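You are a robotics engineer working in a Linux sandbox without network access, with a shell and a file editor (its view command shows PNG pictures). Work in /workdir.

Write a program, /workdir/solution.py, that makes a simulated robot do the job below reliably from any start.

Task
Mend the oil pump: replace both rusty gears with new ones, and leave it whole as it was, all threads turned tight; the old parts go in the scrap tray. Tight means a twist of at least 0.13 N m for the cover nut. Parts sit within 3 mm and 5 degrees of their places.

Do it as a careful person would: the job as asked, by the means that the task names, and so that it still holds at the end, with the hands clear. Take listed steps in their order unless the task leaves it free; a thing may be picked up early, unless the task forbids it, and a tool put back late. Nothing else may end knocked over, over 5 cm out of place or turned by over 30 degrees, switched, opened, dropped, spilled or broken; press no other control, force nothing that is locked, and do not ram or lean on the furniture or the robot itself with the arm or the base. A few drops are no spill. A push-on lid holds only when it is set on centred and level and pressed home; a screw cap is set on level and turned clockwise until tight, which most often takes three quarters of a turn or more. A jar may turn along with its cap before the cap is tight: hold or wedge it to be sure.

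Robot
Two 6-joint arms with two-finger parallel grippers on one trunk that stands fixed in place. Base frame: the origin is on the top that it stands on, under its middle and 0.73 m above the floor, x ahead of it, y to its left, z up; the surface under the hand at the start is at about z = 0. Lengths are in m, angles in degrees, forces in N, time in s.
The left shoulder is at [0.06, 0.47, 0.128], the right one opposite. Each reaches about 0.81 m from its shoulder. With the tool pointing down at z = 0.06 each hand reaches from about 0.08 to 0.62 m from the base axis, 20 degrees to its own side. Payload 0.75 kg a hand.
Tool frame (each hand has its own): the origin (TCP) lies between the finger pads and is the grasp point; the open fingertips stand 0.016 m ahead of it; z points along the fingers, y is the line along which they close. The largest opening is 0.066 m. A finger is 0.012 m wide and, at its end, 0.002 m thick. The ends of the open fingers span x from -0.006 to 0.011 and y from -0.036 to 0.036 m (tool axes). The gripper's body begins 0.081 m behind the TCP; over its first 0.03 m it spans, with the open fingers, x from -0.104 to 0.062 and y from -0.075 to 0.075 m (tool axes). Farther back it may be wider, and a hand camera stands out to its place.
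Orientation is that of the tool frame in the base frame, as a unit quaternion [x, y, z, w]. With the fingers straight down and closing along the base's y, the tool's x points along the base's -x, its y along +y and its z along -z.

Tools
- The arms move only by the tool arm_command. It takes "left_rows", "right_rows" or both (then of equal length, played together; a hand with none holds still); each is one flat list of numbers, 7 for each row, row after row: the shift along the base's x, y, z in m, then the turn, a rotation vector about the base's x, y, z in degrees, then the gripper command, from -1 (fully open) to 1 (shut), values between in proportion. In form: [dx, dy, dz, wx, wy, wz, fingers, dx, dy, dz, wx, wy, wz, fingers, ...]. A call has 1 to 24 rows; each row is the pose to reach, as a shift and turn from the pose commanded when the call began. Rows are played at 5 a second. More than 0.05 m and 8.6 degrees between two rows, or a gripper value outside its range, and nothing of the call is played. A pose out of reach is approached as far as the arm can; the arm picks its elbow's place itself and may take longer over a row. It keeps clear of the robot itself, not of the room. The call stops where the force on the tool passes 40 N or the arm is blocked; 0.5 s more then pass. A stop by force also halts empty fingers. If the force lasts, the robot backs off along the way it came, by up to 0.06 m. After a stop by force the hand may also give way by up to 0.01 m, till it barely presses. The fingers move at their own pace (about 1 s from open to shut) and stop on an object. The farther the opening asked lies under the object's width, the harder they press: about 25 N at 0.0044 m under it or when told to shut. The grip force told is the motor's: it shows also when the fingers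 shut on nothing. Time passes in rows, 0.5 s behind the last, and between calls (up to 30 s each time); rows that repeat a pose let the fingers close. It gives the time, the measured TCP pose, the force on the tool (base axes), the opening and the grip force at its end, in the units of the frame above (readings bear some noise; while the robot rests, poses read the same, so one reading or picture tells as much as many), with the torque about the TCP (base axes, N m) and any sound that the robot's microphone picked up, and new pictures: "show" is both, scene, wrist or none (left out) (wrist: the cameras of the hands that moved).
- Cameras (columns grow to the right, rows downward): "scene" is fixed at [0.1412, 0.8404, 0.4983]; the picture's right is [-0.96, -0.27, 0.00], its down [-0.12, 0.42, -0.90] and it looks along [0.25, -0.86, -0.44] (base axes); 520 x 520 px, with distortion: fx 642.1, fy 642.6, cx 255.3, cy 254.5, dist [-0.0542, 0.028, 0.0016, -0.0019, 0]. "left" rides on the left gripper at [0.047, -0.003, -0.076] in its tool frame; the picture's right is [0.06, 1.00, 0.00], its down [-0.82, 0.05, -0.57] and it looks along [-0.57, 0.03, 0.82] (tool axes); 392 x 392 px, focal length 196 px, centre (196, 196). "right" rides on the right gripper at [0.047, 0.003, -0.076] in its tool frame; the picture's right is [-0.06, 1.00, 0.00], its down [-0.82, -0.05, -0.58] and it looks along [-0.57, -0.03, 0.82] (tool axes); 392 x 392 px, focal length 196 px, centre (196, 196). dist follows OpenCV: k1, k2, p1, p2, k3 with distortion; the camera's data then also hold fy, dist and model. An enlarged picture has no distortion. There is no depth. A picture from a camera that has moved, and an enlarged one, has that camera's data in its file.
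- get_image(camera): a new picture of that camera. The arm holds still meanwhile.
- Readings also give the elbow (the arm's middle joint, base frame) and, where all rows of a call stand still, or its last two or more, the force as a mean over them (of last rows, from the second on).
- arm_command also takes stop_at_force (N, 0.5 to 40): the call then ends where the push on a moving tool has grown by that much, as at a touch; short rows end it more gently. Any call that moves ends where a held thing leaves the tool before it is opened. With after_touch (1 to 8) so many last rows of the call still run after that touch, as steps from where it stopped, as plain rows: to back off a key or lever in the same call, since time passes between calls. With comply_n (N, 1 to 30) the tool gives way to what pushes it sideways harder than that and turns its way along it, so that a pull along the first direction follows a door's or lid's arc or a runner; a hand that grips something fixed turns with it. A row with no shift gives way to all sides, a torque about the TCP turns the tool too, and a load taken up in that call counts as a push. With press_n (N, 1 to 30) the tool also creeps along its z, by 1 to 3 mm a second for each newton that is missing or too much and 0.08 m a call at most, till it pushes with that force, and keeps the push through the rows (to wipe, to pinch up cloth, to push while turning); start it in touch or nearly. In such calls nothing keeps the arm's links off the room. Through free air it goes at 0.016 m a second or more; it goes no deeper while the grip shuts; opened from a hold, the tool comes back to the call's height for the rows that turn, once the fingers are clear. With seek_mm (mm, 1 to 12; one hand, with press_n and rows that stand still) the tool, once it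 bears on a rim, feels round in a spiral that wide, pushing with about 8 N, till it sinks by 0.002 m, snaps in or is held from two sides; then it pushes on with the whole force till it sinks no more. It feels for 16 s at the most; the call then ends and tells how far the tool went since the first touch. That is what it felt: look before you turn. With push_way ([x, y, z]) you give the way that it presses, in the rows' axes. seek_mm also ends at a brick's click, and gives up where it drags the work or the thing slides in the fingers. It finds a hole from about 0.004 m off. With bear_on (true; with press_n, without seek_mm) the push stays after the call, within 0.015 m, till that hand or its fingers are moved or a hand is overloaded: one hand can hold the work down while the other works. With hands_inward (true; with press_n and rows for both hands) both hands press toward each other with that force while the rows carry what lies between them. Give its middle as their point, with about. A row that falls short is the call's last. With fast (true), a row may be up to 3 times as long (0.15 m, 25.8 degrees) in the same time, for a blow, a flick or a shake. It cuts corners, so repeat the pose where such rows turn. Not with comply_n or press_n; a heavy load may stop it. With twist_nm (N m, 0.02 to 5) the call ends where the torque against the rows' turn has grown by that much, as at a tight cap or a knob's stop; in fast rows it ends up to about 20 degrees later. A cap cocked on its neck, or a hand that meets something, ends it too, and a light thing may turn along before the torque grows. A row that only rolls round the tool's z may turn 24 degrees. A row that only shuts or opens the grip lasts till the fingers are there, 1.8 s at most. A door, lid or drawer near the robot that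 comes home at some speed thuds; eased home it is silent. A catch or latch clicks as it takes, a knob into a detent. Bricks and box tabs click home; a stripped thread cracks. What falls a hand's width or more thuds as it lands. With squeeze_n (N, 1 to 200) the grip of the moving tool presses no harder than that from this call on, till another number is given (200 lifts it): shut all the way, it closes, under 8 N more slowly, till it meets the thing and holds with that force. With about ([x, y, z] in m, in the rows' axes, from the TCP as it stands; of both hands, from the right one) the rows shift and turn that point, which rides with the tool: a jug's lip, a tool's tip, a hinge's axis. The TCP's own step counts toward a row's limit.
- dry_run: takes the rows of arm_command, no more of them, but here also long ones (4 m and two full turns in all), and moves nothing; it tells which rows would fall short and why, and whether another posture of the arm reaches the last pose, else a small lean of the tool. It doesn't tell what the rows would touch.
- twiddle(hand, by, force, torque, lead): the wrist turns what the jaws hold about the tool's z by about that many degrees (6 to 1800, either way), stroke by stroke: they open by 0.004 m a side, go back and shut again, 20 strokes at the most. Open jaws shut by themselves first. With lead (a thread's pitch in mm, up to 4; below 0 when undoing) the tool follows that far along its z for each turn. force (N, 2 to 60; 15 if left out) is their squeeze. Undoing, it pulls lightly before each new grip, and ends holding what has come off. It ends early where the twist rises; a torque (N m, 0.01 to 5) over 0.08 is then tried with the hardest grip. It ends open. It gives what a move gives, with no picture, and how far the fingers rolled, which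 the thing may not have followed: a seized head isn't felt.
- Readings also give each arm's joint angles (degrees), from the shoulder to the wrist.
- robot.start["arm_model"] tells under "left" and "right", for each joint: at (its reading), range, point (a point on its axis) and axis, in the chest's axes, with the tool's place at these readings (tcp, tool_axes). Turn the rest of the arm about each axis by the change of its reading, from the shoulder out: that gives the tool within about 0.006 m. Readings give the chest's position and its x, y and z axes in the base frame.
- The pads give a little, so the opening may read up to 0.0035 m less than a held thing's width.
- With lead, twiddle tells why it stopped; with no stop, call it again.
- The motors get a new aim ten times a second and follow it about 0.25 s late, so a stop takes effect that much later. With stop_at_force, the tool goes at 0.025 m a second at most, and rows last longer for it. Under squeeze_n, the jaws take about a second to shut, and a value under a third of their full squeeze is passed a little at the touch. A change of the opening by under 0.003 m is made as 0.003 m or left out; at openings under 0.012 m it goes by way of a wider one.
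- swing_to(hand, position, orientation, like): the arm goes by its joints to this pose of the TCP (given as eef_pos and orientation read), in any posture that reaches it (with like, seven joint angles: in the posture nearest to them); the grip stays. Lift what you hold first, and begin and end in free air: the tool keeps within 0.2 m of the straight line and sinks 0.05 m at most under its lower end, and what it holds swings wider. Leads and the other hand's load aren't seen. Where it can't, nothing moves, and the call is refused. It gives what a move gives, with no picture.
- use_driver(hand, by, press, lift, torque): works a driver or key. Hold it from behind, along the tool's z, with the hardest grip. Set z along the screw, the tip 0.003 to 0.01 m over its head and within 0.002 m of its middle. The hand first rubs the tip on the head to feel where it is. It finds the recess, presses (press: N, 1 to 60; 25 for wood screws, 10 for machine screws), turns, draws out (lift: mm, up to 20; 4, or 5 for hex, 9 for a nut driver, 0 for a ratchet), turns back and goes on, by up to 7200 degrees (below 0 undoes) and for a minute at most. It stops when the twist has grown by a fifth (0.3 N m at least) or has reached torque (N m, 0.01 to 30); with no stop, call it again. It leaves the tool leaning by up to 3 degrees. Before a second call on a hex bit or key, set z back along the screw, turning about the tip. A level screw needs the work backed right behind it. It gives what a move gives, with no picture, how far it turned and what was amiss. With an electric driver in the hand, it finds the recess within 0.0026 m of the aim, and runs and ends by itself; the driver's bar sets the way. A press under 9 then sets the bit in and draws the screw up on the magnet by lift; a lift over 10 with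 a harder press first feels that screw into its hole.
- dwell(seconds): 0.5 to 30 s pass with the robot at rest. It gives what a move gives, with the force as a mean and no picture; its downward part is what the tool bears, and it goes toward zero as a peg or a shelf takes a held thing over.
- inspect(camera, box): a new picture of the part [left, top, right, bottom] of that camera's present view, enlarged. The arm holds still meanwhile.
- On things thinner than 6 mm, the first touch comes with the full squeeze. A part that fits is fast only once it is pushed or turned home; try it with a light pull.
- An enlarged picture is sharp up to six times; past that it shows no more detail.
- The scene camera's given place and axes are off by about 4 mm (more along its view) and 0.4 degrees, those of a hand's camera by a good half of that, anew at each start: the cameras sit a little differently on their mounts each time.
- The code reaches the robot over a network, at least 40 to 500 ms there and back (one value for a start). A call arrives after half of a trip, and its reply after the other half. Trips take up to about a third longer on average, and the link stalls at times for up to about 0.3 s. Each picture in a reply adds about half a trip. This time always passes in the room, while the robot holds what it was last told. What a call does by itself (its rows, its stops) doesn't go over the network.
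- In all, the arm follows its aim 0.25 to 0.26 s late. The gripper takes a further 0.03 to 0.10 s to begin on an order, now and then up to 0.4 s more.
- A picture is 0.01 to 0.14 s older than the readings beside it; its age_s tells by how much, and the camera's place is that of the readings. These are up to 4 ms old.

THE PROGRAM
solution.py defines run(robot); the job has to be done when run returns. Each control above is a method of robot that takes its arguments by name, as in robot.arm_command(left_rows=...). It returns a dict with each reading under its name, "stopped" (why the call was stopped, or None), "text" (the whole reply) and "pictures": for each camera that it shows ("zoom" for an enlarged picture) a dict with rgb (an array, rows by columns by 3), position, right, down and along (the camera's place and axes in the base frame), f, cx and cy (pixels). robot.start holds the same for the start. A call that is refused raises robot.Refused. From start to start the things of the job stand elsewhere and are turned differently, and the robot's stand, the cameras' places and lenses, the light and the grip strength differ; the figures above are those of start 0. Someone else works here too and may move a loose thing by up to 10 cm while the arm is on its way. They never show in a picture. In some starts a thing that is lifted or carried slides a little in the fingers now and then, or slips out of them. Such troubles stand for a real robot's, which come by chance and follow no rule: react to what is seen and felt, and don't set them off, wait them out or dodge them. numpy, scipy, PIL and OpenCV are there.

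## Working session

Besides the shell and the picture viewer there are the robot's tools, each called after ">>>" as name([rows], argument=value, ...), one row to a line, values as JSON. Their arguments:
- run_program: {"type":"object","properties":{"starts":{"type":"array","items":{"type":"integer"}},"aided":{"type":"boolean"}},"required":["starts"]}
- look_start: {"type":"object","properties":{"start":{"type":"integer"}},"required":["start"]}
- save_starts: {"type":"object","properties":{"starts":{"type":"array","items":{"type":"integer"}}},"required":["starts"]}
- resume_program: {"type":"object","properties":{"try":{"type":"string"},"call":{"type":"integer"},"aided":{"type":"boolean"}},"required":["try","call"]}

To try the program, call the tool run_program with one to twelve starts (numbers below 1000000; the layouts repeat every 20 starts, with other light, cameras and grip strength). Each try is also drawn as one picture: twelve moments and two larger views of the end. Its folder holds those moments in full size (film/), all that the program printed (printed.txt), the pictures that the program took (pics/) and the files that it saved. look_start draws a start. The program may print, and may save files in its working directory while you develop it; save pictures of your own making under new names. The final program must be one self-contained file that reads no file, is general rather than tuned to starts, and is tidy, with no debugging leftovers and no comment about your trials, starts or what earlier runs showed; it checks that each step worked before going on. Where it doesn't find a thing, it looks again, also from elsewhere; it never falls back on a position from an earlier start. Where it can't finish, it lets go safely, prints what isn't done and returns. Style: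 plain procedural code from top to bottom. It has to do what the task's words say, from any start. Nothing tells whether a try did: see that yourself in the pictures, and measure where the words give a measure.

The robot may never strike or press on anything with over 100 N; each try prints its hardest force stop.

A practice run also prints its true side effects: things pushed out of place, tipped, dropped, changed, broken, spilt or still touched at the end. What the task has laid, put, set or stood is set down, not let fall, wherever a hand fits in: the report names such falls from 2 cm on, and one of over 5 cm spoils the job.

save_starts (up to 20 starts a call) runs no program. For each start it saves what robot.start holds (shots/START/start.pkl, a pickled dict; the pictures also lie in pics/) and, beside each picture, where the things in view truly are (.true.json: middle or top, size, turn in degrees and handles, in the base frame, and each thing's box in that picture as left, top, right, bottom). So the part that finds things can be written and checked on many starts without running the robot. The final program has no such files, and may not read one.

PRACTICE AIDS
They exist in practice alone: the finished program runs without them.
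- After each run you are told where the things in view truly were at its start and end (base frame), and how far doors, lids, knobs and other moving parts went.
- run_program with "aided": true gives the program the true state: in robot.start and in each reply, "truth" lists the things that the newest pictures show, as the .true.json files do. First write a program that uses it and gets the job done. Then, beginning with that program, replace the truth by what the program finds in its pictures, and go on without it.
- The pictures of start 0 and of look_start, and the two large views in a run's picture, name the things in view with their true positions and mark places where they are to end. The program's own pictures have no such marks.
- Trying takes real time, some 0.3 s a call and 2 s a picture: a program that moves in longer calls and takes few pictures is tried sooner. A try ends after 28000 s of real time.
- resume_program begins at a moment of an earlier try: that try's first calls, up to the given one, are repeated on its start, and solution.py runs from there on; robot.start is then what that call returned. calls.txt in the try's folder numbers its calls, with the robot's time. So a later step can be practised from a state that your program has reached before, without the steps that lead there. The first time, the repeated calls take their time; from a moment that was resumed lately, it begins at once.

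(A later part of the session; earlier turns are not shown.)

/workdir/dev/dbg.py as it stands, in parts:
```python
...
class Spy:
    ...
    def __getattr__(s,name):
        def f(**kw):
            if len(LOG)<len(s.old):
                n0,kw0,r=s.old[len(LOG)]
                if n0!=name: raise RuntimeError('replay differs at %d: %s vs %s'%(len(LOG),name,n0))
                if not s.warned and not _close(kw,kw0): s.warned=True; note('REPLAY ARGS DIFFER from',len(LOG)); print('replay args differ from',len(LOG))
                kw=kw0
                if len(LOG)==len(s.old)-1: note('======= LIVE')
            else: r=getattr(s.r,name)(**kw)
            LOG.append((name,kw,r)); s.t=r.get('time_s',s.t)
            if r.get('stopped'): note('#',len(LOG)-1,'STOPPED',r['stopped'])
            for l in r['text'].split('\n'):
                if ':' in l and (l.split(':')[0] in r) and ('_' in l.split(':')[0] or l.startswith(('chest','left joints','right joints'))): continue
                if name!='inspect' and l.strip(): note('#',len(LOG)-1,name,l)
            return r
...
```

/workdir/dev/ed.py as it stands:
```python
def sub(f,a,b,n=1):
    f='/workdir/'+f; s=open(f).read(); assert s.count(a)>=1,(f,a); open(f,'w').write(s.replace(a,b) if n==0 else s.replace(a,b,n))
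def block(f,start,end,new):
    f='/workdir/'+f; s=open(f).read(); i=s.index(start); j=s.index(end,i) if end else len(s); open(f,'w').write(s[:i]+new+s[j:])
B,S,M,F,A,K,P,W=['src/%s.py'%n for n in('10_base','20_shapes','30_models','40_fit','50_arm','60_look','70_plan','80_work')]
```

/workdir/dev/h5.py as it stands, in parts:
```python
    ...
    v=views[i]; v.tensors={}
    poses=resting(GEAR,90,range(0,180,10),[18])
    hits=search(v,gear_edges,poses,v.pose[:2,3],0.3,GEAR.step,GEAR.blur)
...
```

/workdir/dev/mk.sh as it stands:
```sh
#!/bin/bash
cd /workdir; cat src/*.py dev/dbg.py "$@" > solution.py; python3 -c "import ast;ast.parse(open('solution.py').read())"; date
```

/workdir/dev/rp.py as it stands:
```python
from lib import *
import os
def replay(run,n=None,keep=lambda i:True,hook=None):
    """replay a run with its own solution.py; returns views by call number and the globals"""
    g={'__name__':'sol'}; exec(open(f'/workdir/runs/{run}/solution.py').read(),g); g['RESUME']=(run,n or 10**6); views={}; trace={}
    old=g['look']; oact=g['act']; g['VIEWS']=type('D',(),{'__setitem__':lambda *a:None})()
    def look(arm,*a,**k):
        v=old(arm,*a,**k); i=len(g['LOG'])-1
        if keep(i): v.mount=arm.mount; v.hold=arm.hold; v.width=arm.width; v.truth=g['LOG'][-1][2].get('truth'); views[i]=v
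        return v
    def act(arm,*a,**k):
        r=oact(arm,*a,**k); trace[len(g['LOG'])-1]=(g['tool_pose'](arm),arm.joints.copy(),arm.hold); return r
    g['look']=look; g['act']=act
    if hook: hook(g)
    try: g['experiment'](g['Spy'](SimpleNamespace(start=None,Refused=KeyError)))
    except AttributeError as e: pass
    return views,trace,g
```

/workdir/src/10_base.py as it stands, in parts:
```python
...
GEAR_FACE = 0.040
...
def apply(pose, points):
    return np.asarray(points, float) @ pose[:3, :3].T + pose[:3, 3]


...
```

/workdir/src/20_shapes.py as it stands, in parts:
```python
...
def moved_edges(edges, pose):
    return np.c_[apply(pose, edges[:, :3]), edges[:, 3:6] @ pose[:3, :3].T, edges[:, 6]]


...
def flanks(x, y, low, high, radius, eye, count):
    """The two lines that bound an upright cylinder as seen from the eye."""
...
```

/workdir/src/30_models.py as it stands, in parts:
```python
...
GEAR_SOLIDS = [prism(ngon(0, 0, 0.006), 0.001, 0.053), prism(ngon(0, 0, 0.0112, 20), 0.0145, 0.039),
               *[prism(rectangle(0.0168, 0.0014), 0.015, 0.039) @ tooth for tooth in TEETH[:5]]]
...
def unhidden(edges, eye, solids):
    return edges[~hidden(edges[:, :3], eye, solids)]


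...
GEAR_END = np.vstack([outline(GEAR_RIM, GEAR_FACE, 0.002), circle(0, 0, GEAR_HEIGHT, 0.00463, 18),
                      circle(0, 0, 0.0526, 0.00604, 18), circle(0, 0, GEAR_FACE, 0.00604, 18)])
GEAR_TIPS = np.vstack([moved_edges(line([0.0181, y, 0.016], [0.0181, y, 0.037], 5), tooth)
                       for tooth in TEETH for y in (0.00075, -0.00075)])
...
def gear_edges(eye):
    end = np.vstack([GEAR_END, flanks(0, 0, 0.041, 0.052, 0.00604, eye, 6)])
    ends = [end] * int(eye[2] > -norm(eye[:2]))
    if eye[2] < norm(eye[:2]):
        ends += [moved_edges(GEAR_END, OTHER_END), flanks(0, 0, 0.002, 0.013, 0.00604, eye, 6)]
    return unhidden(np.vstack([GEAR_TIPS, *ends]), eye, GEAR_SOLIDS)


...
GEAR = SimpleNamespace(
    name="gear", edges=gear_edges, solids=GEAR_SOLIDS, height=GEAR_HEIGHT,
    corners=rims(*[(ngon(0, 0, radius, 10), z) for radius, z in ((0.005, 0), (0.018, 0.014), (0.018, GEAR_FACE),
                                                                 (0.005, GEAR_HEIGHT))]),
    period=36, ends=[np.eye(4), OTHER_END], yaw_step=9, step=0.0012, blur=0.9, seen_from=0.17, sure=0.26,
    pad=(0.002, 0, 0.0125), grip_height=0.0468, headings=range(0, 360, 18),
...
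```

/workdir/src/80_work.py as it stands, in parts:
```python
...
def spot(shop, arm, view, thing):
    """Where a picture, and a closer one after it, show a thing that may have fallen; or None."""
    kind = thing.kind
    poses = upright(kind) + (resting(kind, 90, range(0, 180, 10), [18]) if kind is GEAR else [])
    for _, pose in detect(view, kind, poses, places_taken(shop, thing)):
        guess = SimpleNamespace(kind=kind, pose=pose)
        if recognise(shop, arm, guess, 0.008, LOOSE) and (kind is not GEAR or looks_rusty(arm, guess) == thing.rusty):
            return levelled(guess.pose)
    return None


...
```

View /workdir/tmp/a.png

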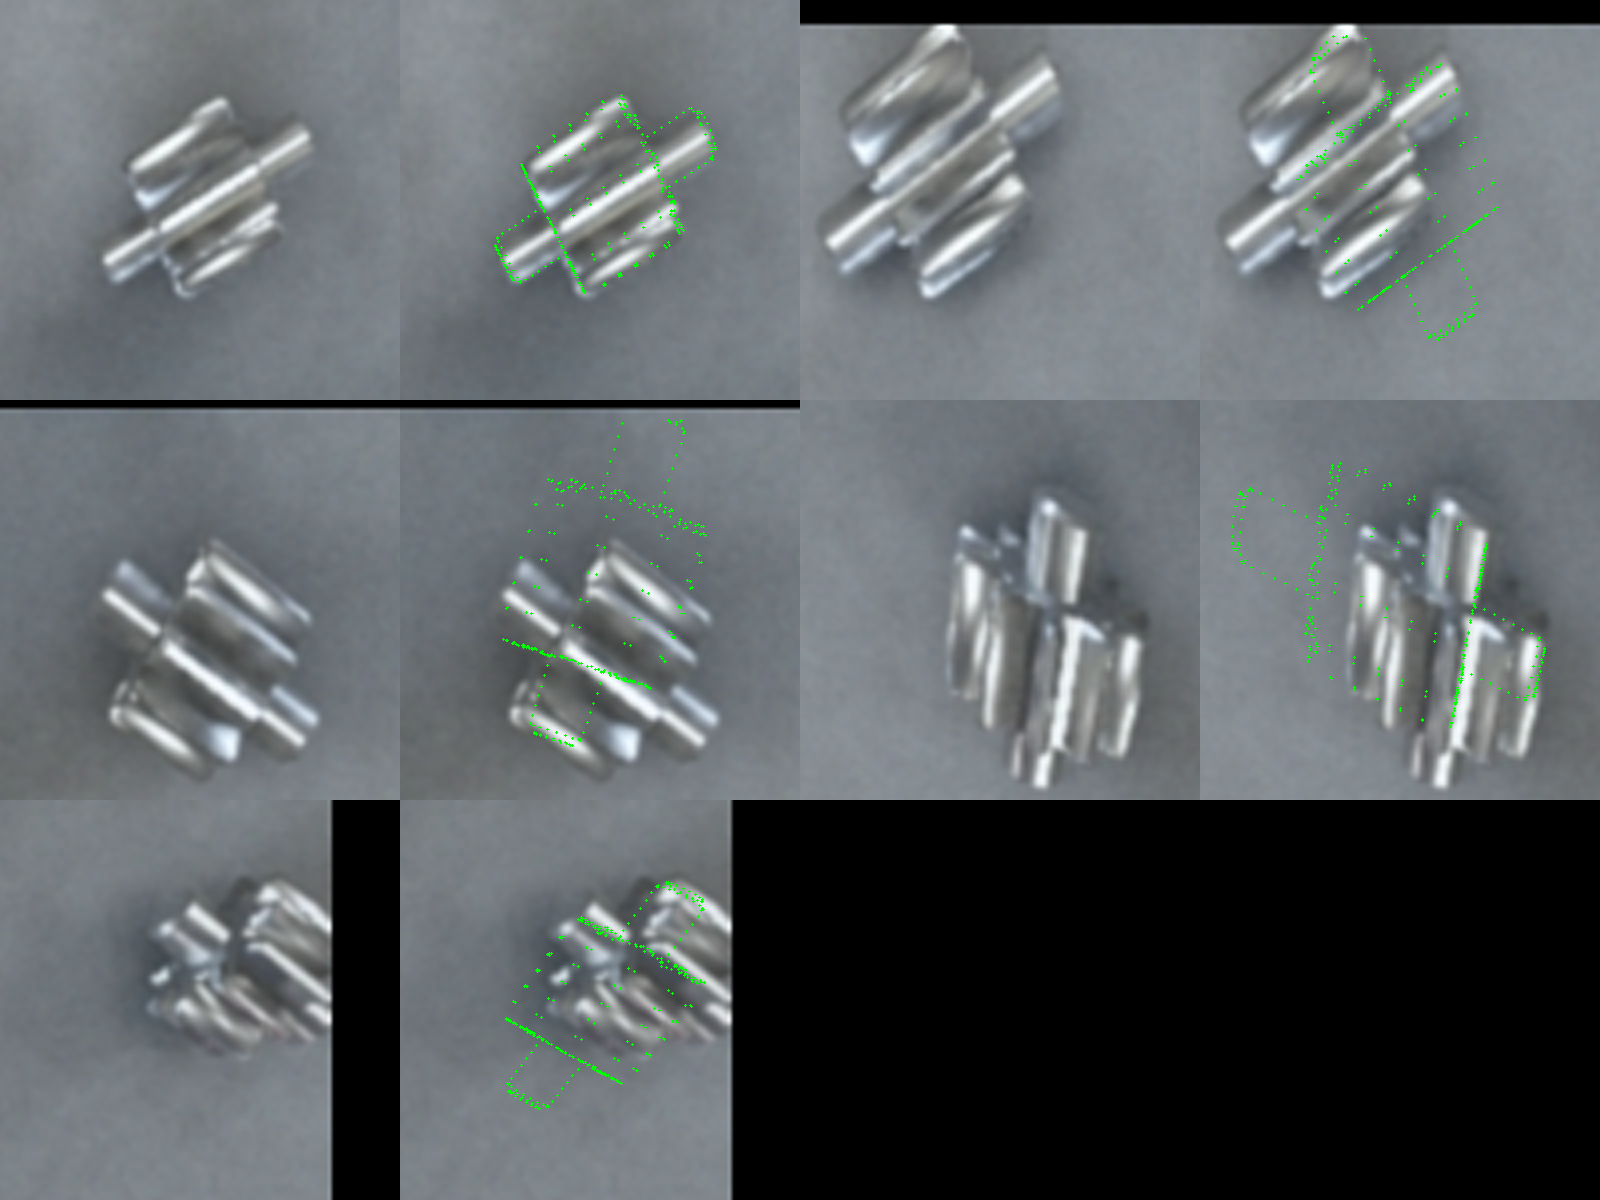

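```bash
cd /workdir; python3 - <<'E'
import sys; sys.path.insert(0,'dev')
from ed import *
block(M,"def gear_edges(eye):","def tray_edges",'''def gear_edges(eye):
    edges = [GEAR_TIPS]
    for end in GEAR.ends:
        local = apply(end, eye)
        rise = (local[2] - GEAR_FACE) / norm(local - (0, 0, GEAR_FACE))
        if rise > -0.6:
            stub = flanks(0, 0, 0.041, 0.052, 0.00604, local, 6)
            edges.append(moved_edges(np.vstack([GEAR_END[::1 if rise > 0.45 else 4], stub]), end))
    return unhidden(np.vstack(edges), eye, GEAR_SOLIDS)


''')
E
sed -i 's/range(0,180,10),\[18\]/range(0,180,10),[0,18]/' dev/h5.py; cd dev; time python3 h5.py
```

```text
279 dist 0.29 [(0, 0.46, 2), (1, 0.45, 2), (2, 0.28, 4), (3, 0.26, 282), (4, 0.24, 4)]
   fit 0.39
281 dist 0.28 [(0, 0.39, 1), (1, 0.36, 1), (2, 0.3, 374), (3, 0.28, 151), (11, 0.24, 3), (13, 0.23, 3)]
   fit 0.32
284 dist 0.29 [(0, 0.4, 1), (1, 0.35, 250), (2, 0.33, 234), (3, 0.29, 361), (16, 0.2, 17)]
   fit 0.43
288 dist 0.28 [(0, 0.38, 1), (1, 0.26, 129), (2, 0.24, 14), (3, 0.22, 176), (10, 0.19, 16), (22, 0.16, 16)]
   fit 0.27
290 dist 0.33 [(0, 0.32, 339), (1, 0.29, 5), (2, 0.26, 186), (3, 0.26, 356), (5, 0.24, 2), (30, 0.14, 14)]
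   fit 0.08
real	1m48.607s
user	1m45.479s
sys	0m8.724s
```

View /workdir/tmp/a.png

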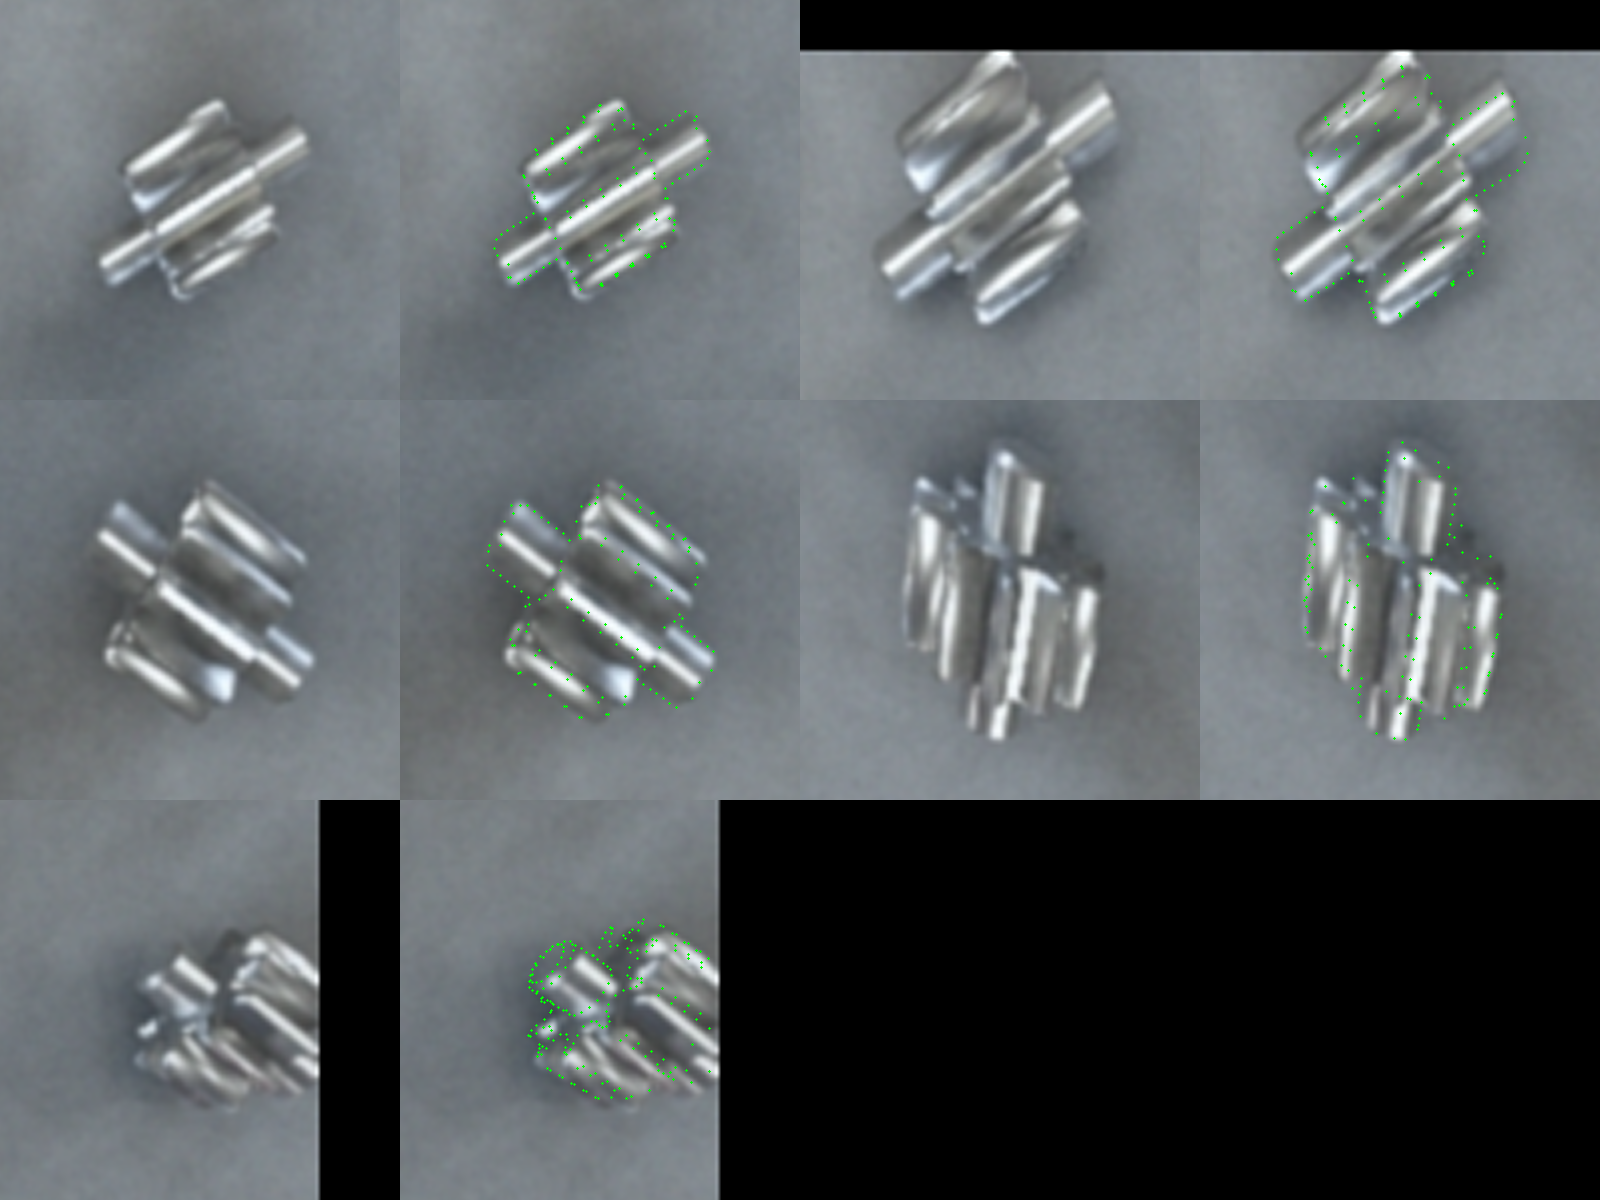

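```bash
cd /workdir; sed -i 's/range(0, 180, 10), \[18\])/range(0, 180, 10), (0, 18))/' src/80_work.py; grep -n "resting(kind, 90" src/80_work.py; sed -i "s/if name!='inspect' and l.strip()/if name!='inspect' and l.strip() and 'stops so far' not in l/" dev/dbg.py; dev/mk.sh dev/full.py
```

```text
21:    poses = upright(kind) + (resting(kind, 90, range(0, 180, 10), (0, 18)) if kind is GEAR else [])
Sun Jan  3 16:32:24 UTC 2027
```

>>> run_program(starts=[60,61,62,63,64,66,67,69,70,71,72,79], aided=true)

```text
start 60: the program ran to its end; ended at 880 s after 530 calls; force stops 0; side effects: none; picture: runs/017_start60/film.png
truly, at the start (base frame, m): bright gear middle [0.249, -0.365, 0.027], turned -69.0 degrees; bright gear middle [0.396, -0.014, 0.027], turned -167.0 degrees; pump cover middle [0.284, 0.031, 0.059], turned -100.0 degrees; cover nut middle [0.293, 0.079, 0.072], turned -100.0 degrees; cover nut middle [0.275, -0.017, 0.072], turned -100.0 degrees; rusty gear middle [0.287, 0.046, 0.039], turned -100.0 degrees; rusty gear middle [0.281, 0.016, 0.039], turned -82.0 degrees; w scrap top [0.353, 0.293, 0.004], turned -100.0 degrees; scrap tray middle [0.353, 0.293, 0.018], turned -100.0 degrees; gear board middle [0.258, -0.218, 0.01], turned -100.0 degrees; leaflet middle [0.555, 0.039, 0.133], turned -101.0 degrees
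truly, at the end (base frame, m): bright gear middle [0.281, 0.016, 0.039], turned -83.0 degrees; pump cover middle [0.284, 0.031, 0.059], turned -100.0 degrees; cover nut middle [0.293, 0.079, 0.072], turned -104.0 degrees; cover nut middle [0.275, -0.017, 0.072], turned -107.0 degrees; rusty gear middle [0.356, 0.264, 0.031], turned -56.0 degrees; rusty gear middle [0.366, 0.322, 0.031], turned -55.0 degrees; w scrap top [0.353, 0.293, 0.004], turned -100.0 degrees; scrap tray middle [0.353, 0.293, 0.018], turned -100.0 degrees; gear board middle [0.258, -0.218, 0.01], turned -100.0 degrees
The pump is mended.
t 880.0 calls 531

start 61: the program ran to its end; ended at 767 s after 327 calls; force stops 0; side effects: none; picture: runs/017_start61/film.png
truly, at the start (base frame, m): bright gear middle [0.421, -0.295, 0.027], turned 32.0 degrees; bright gear middle [0.238, -0.122, 0.027], turned 173.0 degrees; pump cover middle [0.221, 0.013, 0.059], turned -87.0 degrees; cover nut middle [0.219, 0.062, 0.072], turned -87.0 degrees; cover nut middle [0.224, -0.036, 0.072], turned -87.0 degrees; rusty gear middle [0.222, -0.002, 0.039], turned -69.0 degrees; w scrap top [0.228, 0.284, 0.004], turned -87.0 degrees; leaflet middle [0.465, 0.149, 0.133], turned -79.0 degrees; gear board middle [0.253, -0.236, 0.01], turned -87.0 degrees; scrap tray middle [0.228, 0.284, 0.018], turned -87.0 degrees
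truly, at the end (base frame, m): bright gear middle [0.421, -0.295, 0.027], turned 32.0 degrees; bright gear middle [0.238, -0.122, 0.027], turned 173.0 degrees; pump cover middle [0.221, 0.013, 0.059], turned -87.0 degrees; cover nut middle [0.128, 0.014, 0.006], turned -87.0 degrees; cover nut middle [0.124, -0.057, 0.006], turned -147.0 degrees; rusty gear middle [0.222, -0.002, 0.039], turned -69.0 degrees; w scrap top [0.211, 0.279, 0.004], turned -92.0 degrees; leaflet middle [0.424, 0.079, 0.133], turned -73.0 degrees; gear board middle [0.253, -0.236, 0.01], turned -87.0 degrees; scrap tray middle [0.211, 0.279, 0.018], turned -92.0 degrees
Trying again: the cover slipped out of the fingers.
Stopped: no hand can get at the cover. Not done: take off the cover; scrap a rusty gear; scrap a rusty gear; fit a new gear; fit a new gear; put the cover back; tighten a cover nut; tighten a cover nut.
t 766.8 calls 328

start 62: the simulator could not run this start; take another

start 63: the program ran to its end; ended at 888 s after 542 calls; force stops 0; side effects: none; picture: runs/017_start63/film.png
truly, at the start (base frame, m): bright gear middle [0.226, -0.163, 0.027], turned -169.0 degrees; bright gear middle [0.173, -0.262, 0.027], turned -69.0 degrees; pump cover middle [0.274, -0.036, 0.059], turned -98.0 degrees; cover nut middle [0.281, 0.013, 0.072], turned -98.0 degrees; cover nut middle [0.267, -0.084, 0.072], turned -98.0 degrees; rusty gear middle [0.276, -0.02, 0.039], turned -98.0 degrees; rusty gear middle [0.272, -0.051, 0.039], turned -80.0 degrees; w scrap top [0.331, 0.229, 0.004], turned -98.0 degrees; gear board middle [0.259, -0.286, 0.01], turned -98.0 degrees; leaflet middle [0.511, -0.043, 0.133], turned -89.0 degrees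; scrap tray middle [0.331, 0.229, 0.018], turned -98.0 degrees
truly, at the end (base frame, m): pump cover middle [0.274, -0.036, 0.059], turned -98.0 degrees; cover nut middle [0.281, 0.013, 0.072], turned -105.0 degrees; cover nut middle [0.267, -0.084, 0.072], turned -102.0 degrees; rusty gear middle [0.311, 0.206, 0.031], turned -53.0 degrees; rusty gear middle [0.35, 0.26, 0.031], turned -53.0 degrees; w scrap top [0.331, 0.229, 0.004], turned -98.0 degrees; gear board middle [0.259, -0.286, 0.01], turned -98.0 degrees; scrap tray middle [0.331, 0.229, 0.018], turned -98.0 degrees
The pump is mended.
t 888.3 calls 543

start 64: the program ran to its end; ended at 892 s after 562 calls; force stops 0; side effects: none; picture: runs/017_start64/film.png
truly, at the start (base frame, m): bright gear middle [0.113, -0.098, 0.027], turned -50.0 degrees; bright gear middle [0.297, -0.187, 0.027], turned -170.0 degrees; pump cover middle [0.271, -0.061, 0.059], turned -82.0 degrees; cover nut middle [0.264, -0.013, 0.072], turned -82.0 degrees; cover nut middle [0.278, -0.11, 0.072], turned -82.0 degrees; rusty gear middle [0.269, -0.046, 0.039], turned -82.0 degrees; rusty gear middle [0.273, -0.076, 0.039], turned -64.0 degrees; w scrap top [0.253, 0.209, 0.004], turned -82.0 degrees; gear board middle [0.326, -0.306, 0.01], turned -82.0 degrees; scrap tray middle [0.253, 0.209, 0.018], turned -82.0 degrees; leaflet middle [0.572, -0.121, 0.133], turned -83.0 degrees
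truly, at the end (base frame, m): bright gear middle [0.269, -0.046, 0.039], turned -152.0 degrees; pump cover middle [0.272, -0.061, 0.059], turned -82.0 degrees; cover nut middle [0.264, -0.013, 0.072], turned 92.0 degrees; cover nut middle [0.278, -0.11, 0.072], turned -87.0 degrees; rusty gear middle [0.274, 0.181, 0.031], turned -83.0 degrees; rusty gear middle [0.259, 0.242, 0.031], turned -36.0 degrees; w scrap top [0.253, 0.209, 0.004], turned -82.0 degrees; gear board middle [0.326, -0.306, 0.01], turned -82.0 degrees; scrap tray middle [0.253, 0.209, 0.018], turned -82.0 degrees
The pump is mended.
t 892.1 calls 563

start 66: the program ran to its end; ended at 1030 s after 530 calls; force stops 0; side effects: none; picture: runs/017_start66/film.png
truly, at the start (base frame, m): bright gear middle [0.035, -0.332, 0.027], turned 18.0 degrees; bright gear middle [0.11, -0.205, 0.027], turned 106.0 degrees; pump cover middle [0.201, -0.109, 0.059], turned -98.0 degrees; cover nut middle [0.208, -0.06, 0.072], turned -98.0 degrees; cover nut middle [0.195, -0.157, 0.072], turned -98.0 degrees; rusty gear middle [0.203, -0.094, 0.039], turned -98.0 degrees; rusty gear middle [0.199, -0.124, 0.039], turned -80.0 degrees; w scrap top [0.257, 0.156, 0.004], turned -98.0 degrees; gear board middle [0.188, -0.359, 0.01], turned -98.0 degrees; scrap tray middle [0.257, 0.156, 0.018], turned -98.0 degrees; leaflet middle [0.512, -0.049, 0.133], turned -96.0 degrees
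truly, at the end (base frame, m): bright gear middle [0.199, -0.124, 0.039], turned 98.0 degrees; pump cover middle [0.202, -0.109, 0.059], turned -98.0 degrees; cover nut middle [0.208, -0.06, 0.072], turned -102.0 degrees; cover nut middle [0.195, -0.157, 0.072], turned -104.0 degrees; rusty gear middle [0.265, 0.129, 0.031], turned -53.0 degrees; rusty gear middle [0.273, 0.184, 0.031], turned -52.0 degrees; w scrap top [0.258, 0.156, 0.004], turned -98.0 degrees; gear board middle [0.188, -0.359, 0.01], turned -98.0 degrees; scrap tray middle [0.258, 0.156, 0.018], turned -98.0 degrees
The pump is mended.
t 1029.9 calls 531

start 67: the program ran to its end; ended at 909 s after 571 calls; force stops 0; side effects: none; picture: runs/017_start67/film.png
truly, at the start (base frame, m): bright gear middle [0.435, -0.172, 0.027], turned -80.0 degrees; bright gear middle [0.261, -0.362, 0.027], turned 76.0 degrees; pump cover middle [0.227, -0.002, 0.059], turned -81.0 degrees; cover nut middle [0.219, 0.046, 0.072], turned -81.0 degrees; cover nut middle [0.235, -0.051, 0.072], turned -81.0 degrees; rusty gear middle [0.225, 0.013, 0.039], turned -81.0 degrees; rusty gear middle [0.23, -0.017, 0.039], turned -63.0 degrees; w scrap top [0.204, 0.267, 0.004], turned -81.0 degrees; leaflet middle [0.49, 0.153, 0.133], turned -96.0 degrees; gear board middle [0.287, -0.246, 0.01], turned -81.0 degrees; scrap tray middle [0.204, 0.267, 0.018], turned -81.0 degrees
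truly, at the end (base frame, m): bright gear middle [0.225, 0.013, 0.039], turned -8.0 degrees; bright gear middle [0.229, -0.018, 0.039], turned 153.0 degrees; pump cover middle [0.227, -0.002, 0.059], turned -81.0 degrees; cover nut middle [0.219, 0.046, 0.072], turned -88.0 degrees; cover nut middle [0.235, -0.051, 0.072], turned -88.0 degrees; rusty gear middle [0.221, 0.243, 0.031], turned -81.0 degrees; rusty gear middle [0.209, 0.301, 0.031], turned -36.0 degrees; w scrap top [0.204, 0.267, 0.004], turned -81.0 degrees; gear board middle [0.287, -0.246, 0.01], turned -81.0 degrees; scrap tray middle [0.204, 0.267, 0.018], turned -81.0 degrees; leaflet middle [0.49, 0.153, 0.133], turned -96.0 degrees
Trying again: the gear is not in its place.
Trying again: the gear slipped out of the fingers.
The pump is mended.
t 908.9 calls 572

start 69: the program ran to its end; ended at 1190 s after 673 calls; force stops 0; side effects: none; picture: runs/017_start69/film.png
truly, at the start (base frame, m): bright gear middle [0.221, -0.072, 0.027], turned -10.0 degrees; bright gear middle [0.055, -0.302, 0.027], turned -167.0 degrees; pump cover middle [0.254, 0.025, 0.059], turned -104.0 degrees; cover nut middle [0.266, 0.073, 0.072], turned -104.0 degrees; cover nut middle [0.242, -0.022, 0.072], turned -104.0 degrees; rusty gear middle [0.258, 0.04, 0.039], turned -104.0 degrees; rusty gear middle [0.25, 0.011, 0.039], turned -86.0 degrees; w scrap top [0.338, 0.283, 0.004], turned -104.0 degrees; leaflet middle [0.532, -0.097, 0.133], turned -118.0 degrees; scrap tray middle [0.338, 0.283, 0.018], turned -104.0 degrees; gear board middle [0.213, -0.222, 0.01], turned -104.0 degrees
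truly, at the end (base frame, m): bright gear middle [0.258, 0.04, 0.039], turned 6.0 degrees; pump cover middle [0.254, 0.025, 0.059], turned -104.0 degrees; cover nut middle [0.266, 0.073, 0.072], turned -108.0 degrees; cover nut middle [0.242, -0.022, 0.072], turned -109.0 degrees; rusty gear middle [0.34, 0.255, 0.031], turned -59.0 degrees; rusty gear middle [0.357, 0.31, 0.031], turned -59.0 degrees; w scrap top [0.338, 0.283, 0.004], turned -104.0 degrees; scrap tray middle [0.338, 0.283, 0.018], turned -104.0 degrees; gear board middle [0.213, -0.222, 0.01], turned -104.0 degrees
Trying again: the gear slipped out of the fingers.
Trying again: the fingers missed the nut.
The pump is mended.
t 1189.8 calls 674

start 70: the program ran to its end; ended at 1003 s after 595 calls; force stops 0; side effects: none; picture: runs/017_start70/film.png
truly, at the start (base frame, m): bright gear middle [0.142, -0.356, 0.027], turned -48.0 degrees; bright gear middle [0.183, -0.204, 0.027], turned -119.0 degrees; pump cover middle [0.209, -0.062, 0.059], turned -89.0 degrees; cover nut middle [0.208, -0.013, 0.072], turned -89.0 degrees; cover nut middle [0.21, -0.111, 0.072], turned -89.0 degrees; rusty gear middle [0.209, -0.047, 0.039], turned -89.0 degrees; rusty gear middle [0.21, -0.078, 0.039], turned -71.0 degrees; w scrap top [0.222, 0.208, 0.004], turned -89.0 degrees; leaflet middle [0.476, -0.164, 0.133], turned -103.0 degrees; scrap tray middle [0.222, 0.208, 0.018], turned -89.0 degrees; gear board middle [0.236, -0.312, 0.01], turned -89.0 degrees
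truly, at the end (base frame, m): bright gear middle [0.209, -0.047, 0.039], turned -123.0 degrees; pump cover middle [0.209, -0.062, 0.059], turned -89.0 degrees; cover nut middle [0.208, -0.013, 0.072], turned -95.0 degrees; cover nut middle [0.21, -0.111, 0.072], turned -92.0 degrees; rusty gear middle [0.235, 0.179, 0.031], turned -89.0 degrees; rusty gear middle [0.232, 0.24, 0.031], turned -43.0 degrees; w scrap top [0.222, 0.208, 0.004], turned -89.0 degrees; gear board middle [0.236, -0.312, 0.01], turned -89.0 degrees; scrap tray middle [0.222, 0.208, 0.018], turned -89.0 degrees; leaflet middle [0.476, -0.164, 0.133], turned -103.0 degrees
Trying again: the gear does not go into its place as it is held.
The pump is mended.
t 1003.0 calls 596

start 71: the program ran to its end; ended at 1116 s after 605 calls; force stops 0; side effects: none; picture: runs/017_start71/film.png
truly, at the start (base frame, m): bright gear middle [0.221, -0.242, 0.027], turned -145.0 degrees; bright gear middle [0.337, -0.302, 0.027], turned 148.0 degrees; pump cover middle [0.159, -0.027, 0.059], turned -99.0 degrees; cover nut middle [0.166, 0.022, 0.072], turned -99.0 degrees; cover nut middle [0.151, -0.075, 0.072], turned -99.0 degrees; rusty gear middle [0.161, -0.012, 0.039], turned -99.0 degrees; rusty gear middle [0.156, -0.042, 0.039], turned -81.0 degrees; w scrap top [0.219, 0.237, 0.004], turned -99.0 degrees; leaflet middle [0.436, 0.0, 0.133], turned -112.0 degrees; scrap tray middle [0.219, 0.237, 0.018], turned -99.0 degrees; gear board middle [0.141, -0.277, 0.01], turned -99.0 degrees
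truly, at the end (base frame, m): bright gear middle [0.161, -0.012, 0.039], turned 48.0 degrees; bright gear middle [0.156, -0.042, 0.039], turned -120.0 degrees; pump cover middle [0.159, -0.027, 0.059], turned -99.0 degrees; cover nut middle [0.166, 0.022, 0.072], turned -120.0 degrees; cover nut middle [0.151, -0.075, 0.072], turned -104.0 degrees; rusty gear middle [0.229, 0.211, 0.031], turned -97.0 degrees; rusty gear middle [0.236, 0.269, 0.031], turned -53.0 degrees; w scrap top [0.219, 0.237, 0.004], turned -99.0 degrees; gear board middle [0.141, -0.277, 0.01], turned -99.0 degrees; scrap tray middle [0.219, 0.237, 0.018], turned -99.0 degrees
Trying again: the gear is not in its place.
Trying again: the gear slipped out of the fingers.
The pump is mended.
t 1115.6 calls 606

start 72: the program ran to its end; ended at 1312 s after 710 calls; force stops 1, the hardest at 40 N; side effects: none; picture: runs/017_start72/film.png
truly, at the start (base frame, m): bright gear middle [0.392, -0.255, 0.027], turned 33.0 degrees; bright gear middle [0.137, -0.231, 0.027], turned 40.0 degrees; pump cover middle [0.208, -0.001, 0.059], turned -75.0 degrees; cover nut middle [0.196, 0.047, 0.072], turned -75.0 degrees; cover nut middle [0.221, -0.048, 0.072], turned -75.0 degrees; rusty gear middle [0.204, 0.014, 0.039], turned -75.0 degrees; w scrap top [0.159, 0.266, 0.004], turned -75.0 degrees; leaflet middle [0.488, 0.022, 0.133], turned -69.0 degrees; gear board middle [0.291, -0.237, 0.01], turned -75.0 degrees; scrap tray middle [0.159, 0.266, 0.018], turned -75.0 degrees
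truly, at the end (base frame, m): bright gear middle [0.212, -0.016, 0.039], turned 157.0 degrees; bright gear middle [0.204, 0.014, 0.039], turned 34.0 degrees; pump cover middle [0.208, -0.001, 0.059], turned -75.0 degrees; cover nut middle [0.196, 0.047, 0.072], turned -171.0 degrees; cover nut middle [0.221, -0.048, 0.072], turned -83.0 degrees; rusty gear middle [0.179, 0.243, 0.031], turned -75.0 degrees; rusty gear middle [0.165, 0.3, 0.031], turned -121.0 degrees; w scrap top [0.159, 0.265, 0.004], turned -75.0 degrees; gear board middle [0.291, -0.237, 0.01], turned -75.0 degrees; scrap tray middle [0.159, 0.265, 0.018], turned -75.0 degrees
Trying again: the gear slipped out of the fingers.
Trying again: the gear did not stay where it was set down.
Trying again: the gear slipped out of the fingers.
The pump is mended.
t 1311.7 calls 711

start 79: the program ran to its end; ended at 951 s after 524 calls; force stops 0; side effects: none; picture: runs/017_start79/film.png
truly, at the start (base frame, m): bright gear middle [0.353, -0.092, 0.027], turned -23.0 degrees; bright gear middle [0.334, -0.004, 0.027], turned -97.0 degrees; pump cover middle [0.217, 0.029, 0.059], turned -81.0 degrees; cover nut middle [0.209, 0.077, 0.072], turned -81.0 degrees; cover nut middle [0.225, -0.02, 0.072], turned -81.0 degrees; leaflet middle [0.479, 0.154, 0.133], turned -89.0 degrees; scrap tray middle [0.192, 0.298, 0.018], turned -81.0 degrees; gear board middle [0.278, -0.215, 0.01], turned -81.0 degrees
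truly, at the end (base frame, m): bright gear middle [0.219, 0.014, 0.039], turned 43.0 degrees; bright gear middle [0.214, 0.044, 0.039], turned -81.0 degrees; pump cover middle [0.217, 0.029, 0.059], turned -81.0 degrees; cover nut middle [0.209, 0.077, 0.072], turned -180.0 degrees; cover nut middle [0.225, -0.02, 0.072], turned -89.0 degrees; rusty gear middle [0.207, 0.273, 0.031], turned -81.0 degrees; rusty gear middle [0.196, 0.334, 0.031], turned 54.0 degrees; scrap tray middle [0.192, 0.298, 0.018], turned -80.0 degrees; gear board middle [0.278, -0.215, 0.01], turned -81.0 degrees; leaflet middle [0.479, 0.154, 0.133], turned -89.0 degrees
The pump is mended.
t 951.2 calls 525
```

```bash
cd /workdir; python3 dev/sum.py 017 v | cut -c1-190
```

```text
--- 017_start60
 steps [207, 126, 38, 27, 34, 44, 42, 41, 155, 161]
 settle n 46 mean 2.2 fail 0 | min found {'nut': 0.56, 'gear': 0.43, 'cover': 0.5} hold 0.46 pump [0.0, 0.0, 0.53, 0.53, 0.56]
  fit_nut #364 t588 lower above 3.1 calls 3 miss [ 0.8  0.4 -3.1  0.7  0.4  0.2] w16.0 F[-2.4, -5.7, 1.6] M[0.12, 0.01, -0.04] 
  fit_nut PRINT #530 t 880.0 calls 531
--- 017_start61
 steps [209, 131]
 settle n 17 mean 2.2 fail 0 | min found {'nut': 0.62, 'gear': 9, 'cover': 0.07} hold 0.69 pump [0.6, 0.64, 0.64, 0.65, 0.68]
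  put_aside # 188 STOPPED stopped in row 7 (right hand): the held thing left the tool; the commanded pose is now the measured one
  put_aside PRINT #189 Trying again: the cover slipped out of the fingers.
  put_aside #324 t760 hunt cover(-114.3 249.7 -17.0 y-7.7 t4.1)ERR [-114.1  250.1  -69. ] y-8 tilt 0 cpu 100.9
  put_aside PRINT #324 Stopped: no hand can get at the cover. Not done: take off the cover; scrap a rusty gear; scrap a rusty gear; fit a new 
  put_aside PRINT #327 t 766.8 calls 328
--- 017_start63
 steps [223, 118, 29, 37, 41, 48, 39, 37, 140, 167]
 settle n 45 mean 2.5 fail 2 | min found {'nut': 0.55, 'gear': 0.43, 'cover': 0.56} hold 0.45 pump [0.0, 0.0, 0.53, 0.57, 0.58]
  scrap #258 t448 hunt scrap tray(-272.9 20.8 0.0 y0.0 t0.0)ERR [-2.5  1.2 -0.5] y0 tilt 0 cpu 2.5
  fit_gear #285 t487 lower above 10.0 calls 7 miss [  1.5  -0.8 -10.   -0.2   0.8  -1.1] w11.0 F[-3.5, -8.2, 9.6] M[0.03, 0.12, 0.0
  fit_nut PRINT #542 t 888.3 calls 543
--- 017_start64
 steps [237, 113, 29, 41, 34, 40, 36, 34, 142, 181]
 settle n 47 mean 2.7 fail 4 | min found {'nut': 0.6, 'gear': 0.32, 'cover': 0.53} hold 0.43 pump [0.0, 0.0, 0.63, 0.63, 0.64]
  fit_nut PRINT #562 t 892.1 calls 563
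--- 017_start66
 steps [251, 133, 33, 45, 43, 59, 43, 48, 167, 199]
 settle n 47 mean 1.9 fail 1 | min found {'nut': 0.61, 'gear': 0.56, 'cover': 0.55} hold 0.52 pump [0.0, 0.0, 0.55, 0.59, 0.6]
  fit_nut PRINT #530 t 1029.9 calls 531
--- 017_start67
 steps [200, 124, 25, 32, 28, 41, 117, 34, 142, 158]
 settle n 46 mean 2.7 fail 1 | min found {'nut': 0.62, 'gear': 0.0, 'cover': 0.5} hold 0.46 pump [0.0, 0.0, 0.62, 0.63, 0.66]
  fit_gear PRINT #281 Trying again: the gear is not in its place.
  fit_gear #289 t461 hunt gear(365.3 -79.1 0.0 y29.1 t0.0)TRUTH none cpu 27.8
  fit_gear # 298 STOPPED stopped in row 5 (right hand): the held thing left the tool; the commanded pose is now the measured one
  fit_gear PRINT #299 Trying again: the gear slipped out of the fingers.
  fit_gear #307 t507 hunt gear(367.3 -78.3 0.0 y28.9 t0.0)ERR [ 2.  -0.2 -0. ] y-0 tilt 180 cpu 23.8
  fit_nut PRINT #571 t 908.9 calls 572
--- 017_start69
 steps [231, 150, 32, 41, 33, 129, 63, 50, 239, 217]
 settle n 51 mean 3.9 fail 9 | min found {'nut': 0.38, 'gear': 0.06, 'cover': 0.54} hold 0.55 pump [0.0, 0.0, 0.56, 0.57, 0.57]
  put_aside #186 t372 measure_hold True 0.69 change [ 0.1  0.1  2.3 -0.5  2.2 -0.3] (-58.5 -104.9 16.7 y-59.7 t2.8) ERR [2.7 2.1 0.7] y0 tilt 3 
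  fit_gear # 278 STOPPED stopped in row 5 (right hand): the held thing left the tool; the commanded pose is now the measured one
  fit_gear PRINT #279 Trying again: the gear slipped out of the fingers.
  fit_gear #287 t520 hunt gear(105.1 -6.9 0.0 y25.5 t0.0)ERR [ 1.3  0.2 -0. ] y-0 tilt 0 cpu 24.3
  fit_gear #320 t591 lower above 25.0 calls 4 miss [ -0.8   1.1 -25.    1.2   0.   -0.2] w11.1 F[0.8, 1.4, 3.1] M[-0.19, -0.03, 0.0
  fit_gear #354 t641 measure_hold True 0.58 change [-0.3 -0.3  3.2 -0.3  0.6  2.6] (15.8 2.0 85.0 y-92.4 t1.9) ERR [ 2.9  0.8 -2. ] y-0 tilt 2 
  fit_gear #371 t665 lower above 23.9 calls 4 miss [ -1.2  -0.8 -23.9  -0.6   0.5   0.4] w11.1 F[1.6, -0.4, 4.5] M[-0.21, 0.13, 0.0
  fit_nut PRINT #481 Trying again: the fingers missed the nut.
  fit_nut #584 t1020 lower above 3.7 calls 3 miss [-1.2 -2.1 -3.7  0.8 -0.2  0.4] w16.1 F[-2.0, 3.4, 8.9] M[0.31, 0.14, -0.04] 
  fit_nut #587 t1026 lower above 3.2 calls 2 miss [-2.2 -1.8 -3.2  1.6 -1.   1. ] w16.1 F[-3.0, 4.4, 11.9] M[0.26, 0.14, -0.02] 
  fit_nut PRINT #673 t 1189.8 calls 674
--- 017_start70
 steps [226, 136, 33, 43, 31, 49, 100, 38, 152, 189]
 settle n 47 mean 2.8 fail 3 | min found {'nut': 0.57, 'gear': 0.51, 'cover': 0.52} hold 0.53 pump [0.0, 0.0, 0.58, 0.59, 0.62]
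  fit_gear PRINT #324 Trying again: the gear does not go into its place as it is held.
  fit_nut PRINT #595 t 1003.0 calls 596
--- 017_start71
 steps [233, 136, 37, 38, 34, 178, 93, 45, 147, 165]
 settle n 47 mean 2.5 fail 2 | min found {'nut': 0.58, 'gear': 0.0, 'cover': 0.57} hold 0.28 pump [0.0, 0.0, 0.54, 0.56, 0.6]
  fit_gear PRINT #269 Trying again: the gear is not in its place.
  fit_gear #286 t547 hunt gear(203.1 171.9 20.1 y11.5 t91.2)ERR [4.  0.5 1.5] y9 tilt 90 cpu 72.5
  fit_gear #297 t592 measure_hold True 0.28 change [-2.4 -0.1  4.2  7.8  0.8 -8.1] (195.9 233.3 111.0 y0.5 t90.0) ERR [0.6 3.  4.9] y-3 tilt 89 
  fit_gear #330 t644 lower above 23.6 calls 4 miss [  1.5   0.3 -23.6  -1.    0.6  -0.9] w11.0 F[-1.8, -9.2, 6.3] M[0.06, -0.11, -0
  fit_gear # 349 STOPPED stopped in row 5 (right hand): the held thing left the tool; the commanded pose is now the measured one
  fit_gear PRINT #350 Trying again: the gear slipped out of the fingers.
  fit_gear #358 t683 hunt gear(250.7 219.4 0.0 y23.2 t0.0)ERR [ 4.8  1.3 -0. ] y-1 tilt 0 cpu 21.5
  fit_gear #371 t728 measure_hold True 0.53 change [ 0.4 -0.1 -0.6  0.2  0.1  4.7] (17.6 1.7 95.8 y121.1 t0.5) ERR [0.5 0.2 0.8] y0 tilt 0 
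  fit_nut PRINT #605 t 1115.6 calls 606
--- 017_start72
 steps [234, 138, 37, 49, 38, 54, 343, 43, 194, 177]
 settle n 52 mean 3.2 fail 7 | min found {'nut': 0.63, 'gear': 0.0, 'cover': 0.55} hold 0.13 pump [0.0, 0.0, 0.57, 0.6, 0.6]
  put_aside #111 t224 measure_hold True 0.71 change [-0.1 -0.1  4.6  0.4  0.3 -0.1] (-119.9 -90.9 15.8 y-59.8 t0.7) ERR [ 3.4 -1.7  0.7] y0 tilt 1 
  fit_gear #282 t527 measure_hold True 0.62 change [ 0.3 -0.3  3.9  0.4  0.3 -4.3] (-13.1 2.3 41.8 y4.1 t0.6) ERR [-0.3  0.8 -1.2] y0 tilt 0 
  fit_gear # 311 STOPPED stopped in row 5 (right hand): the held thing left the tool; the commanded pose is now the measured one
  fit_gear PRINT #312 Trying again: the gear slipped out of the fingers.
  fit_gear #322 t587 hunt gear(289.3 131.0 10.7 y-2.2 t87.3)ERR [ 3.1  1.6 -6.1] y10 tilt 90 cpu 24.4
  fit_gear #337 t642 measure_hold True 0.54 change [-2.1 -1.   1.2 -4.  -0.7  4.2] (267.1 182.3 104.8 y45.6 t89.0) ERR [2.4 3.5 2.3] y-13 tilt 91 
  fit_gear PRINT #349 Trying again: the gear did not stay where it was set down.
  fit_gear #357 t671 hunt gear(195.9 -68.9 17.0 y0.6 t88.3)ERR [ 1.2  0.1 -0.2] y-5 tilt 90 cpu 21.1
  fit_gear #373 t722 measure_hold False 0.13 change [0. 0. 0. 0. 0. 0.] (133.9 -65.5 111.1 y157.9 t90.6) ERR [-12.5  -1.1  27.8] y3 tilt 21 
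  fit_gear # 374 STOPPED stopped in row 13 (right hand): the held thing left the tool; the commanded pose is now the measured one
  fit_gear PRINT #375 Trying again: the gear slipped out of the fingers.
  fit_gear #384 t737 hunt gear(164.0 -104.3 20.1 y100.5 t89.3)ERR [2.2 2.5 3.4] y-8 tilt 90 cpu 20.3
  fit_gear #445 t856 lower above 11.3 calls 6 miss [ -0.   -2.4 -11.3   2.5  -1.    0.6] w11.0 F[-3.1, -5.1, 5.9] M[-0.3, -0.18, 0.
  fit_gear #449 t864 lower above 10.9 calls 3 miss [  0.1  -2.6 -10.9   3.   -1.3   1.1] w11.0 F[-0.9, -5.5, 11.1] M[-0.04, -0.16, 
  fit_gear #463 t882 lower above 11.1 calls 6 miss [  0.1  -2.2 -11.1   2.5  -0.2   0.6] w11.0 F[1.1, 2.7, 10.0] M[-0.34, -0.17, 0.
  fit_nut # 528 STOPPED stopped in row 4 (right hand): the force on the tool passed its limit at 40 N (the readings are from after the stop)
  fit_nut PRINT #710 t 1311.7 calls 711
--- 017_start79
 steps [218, 141, 33, 37, 45, 49, 50, 41, 171, 158]
 settle n 46 mean 1.9 fail 0 | min found {'nut': 0.53, 'gear': 0.39, 'cover': 0.58} hold 0.43 pump [0.0, 0.57, 0.58, 0.6, 0.6]
  scrap #233 t451 measure_hold True 0.54 change [ 0.1  0.4  0.3  0.4  0.1 -3. ] (16.2 -0.9 91.8 y17.7 t0.2) ERR [-0.9 -0.3 -0.2] y-0 tilt 0 
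  fit_gear #260 t496 measure_hold True 0.44 change [ 0.6  0.1  0.6 -1.8  0.9  3.6] (-17.0 1.0 92.8 y32.1 t1.0) ERR [-0.5  1.  -0.2] y0 tilt 1 
  fit_nut PRINT #524 t 951.2 calls 525
```

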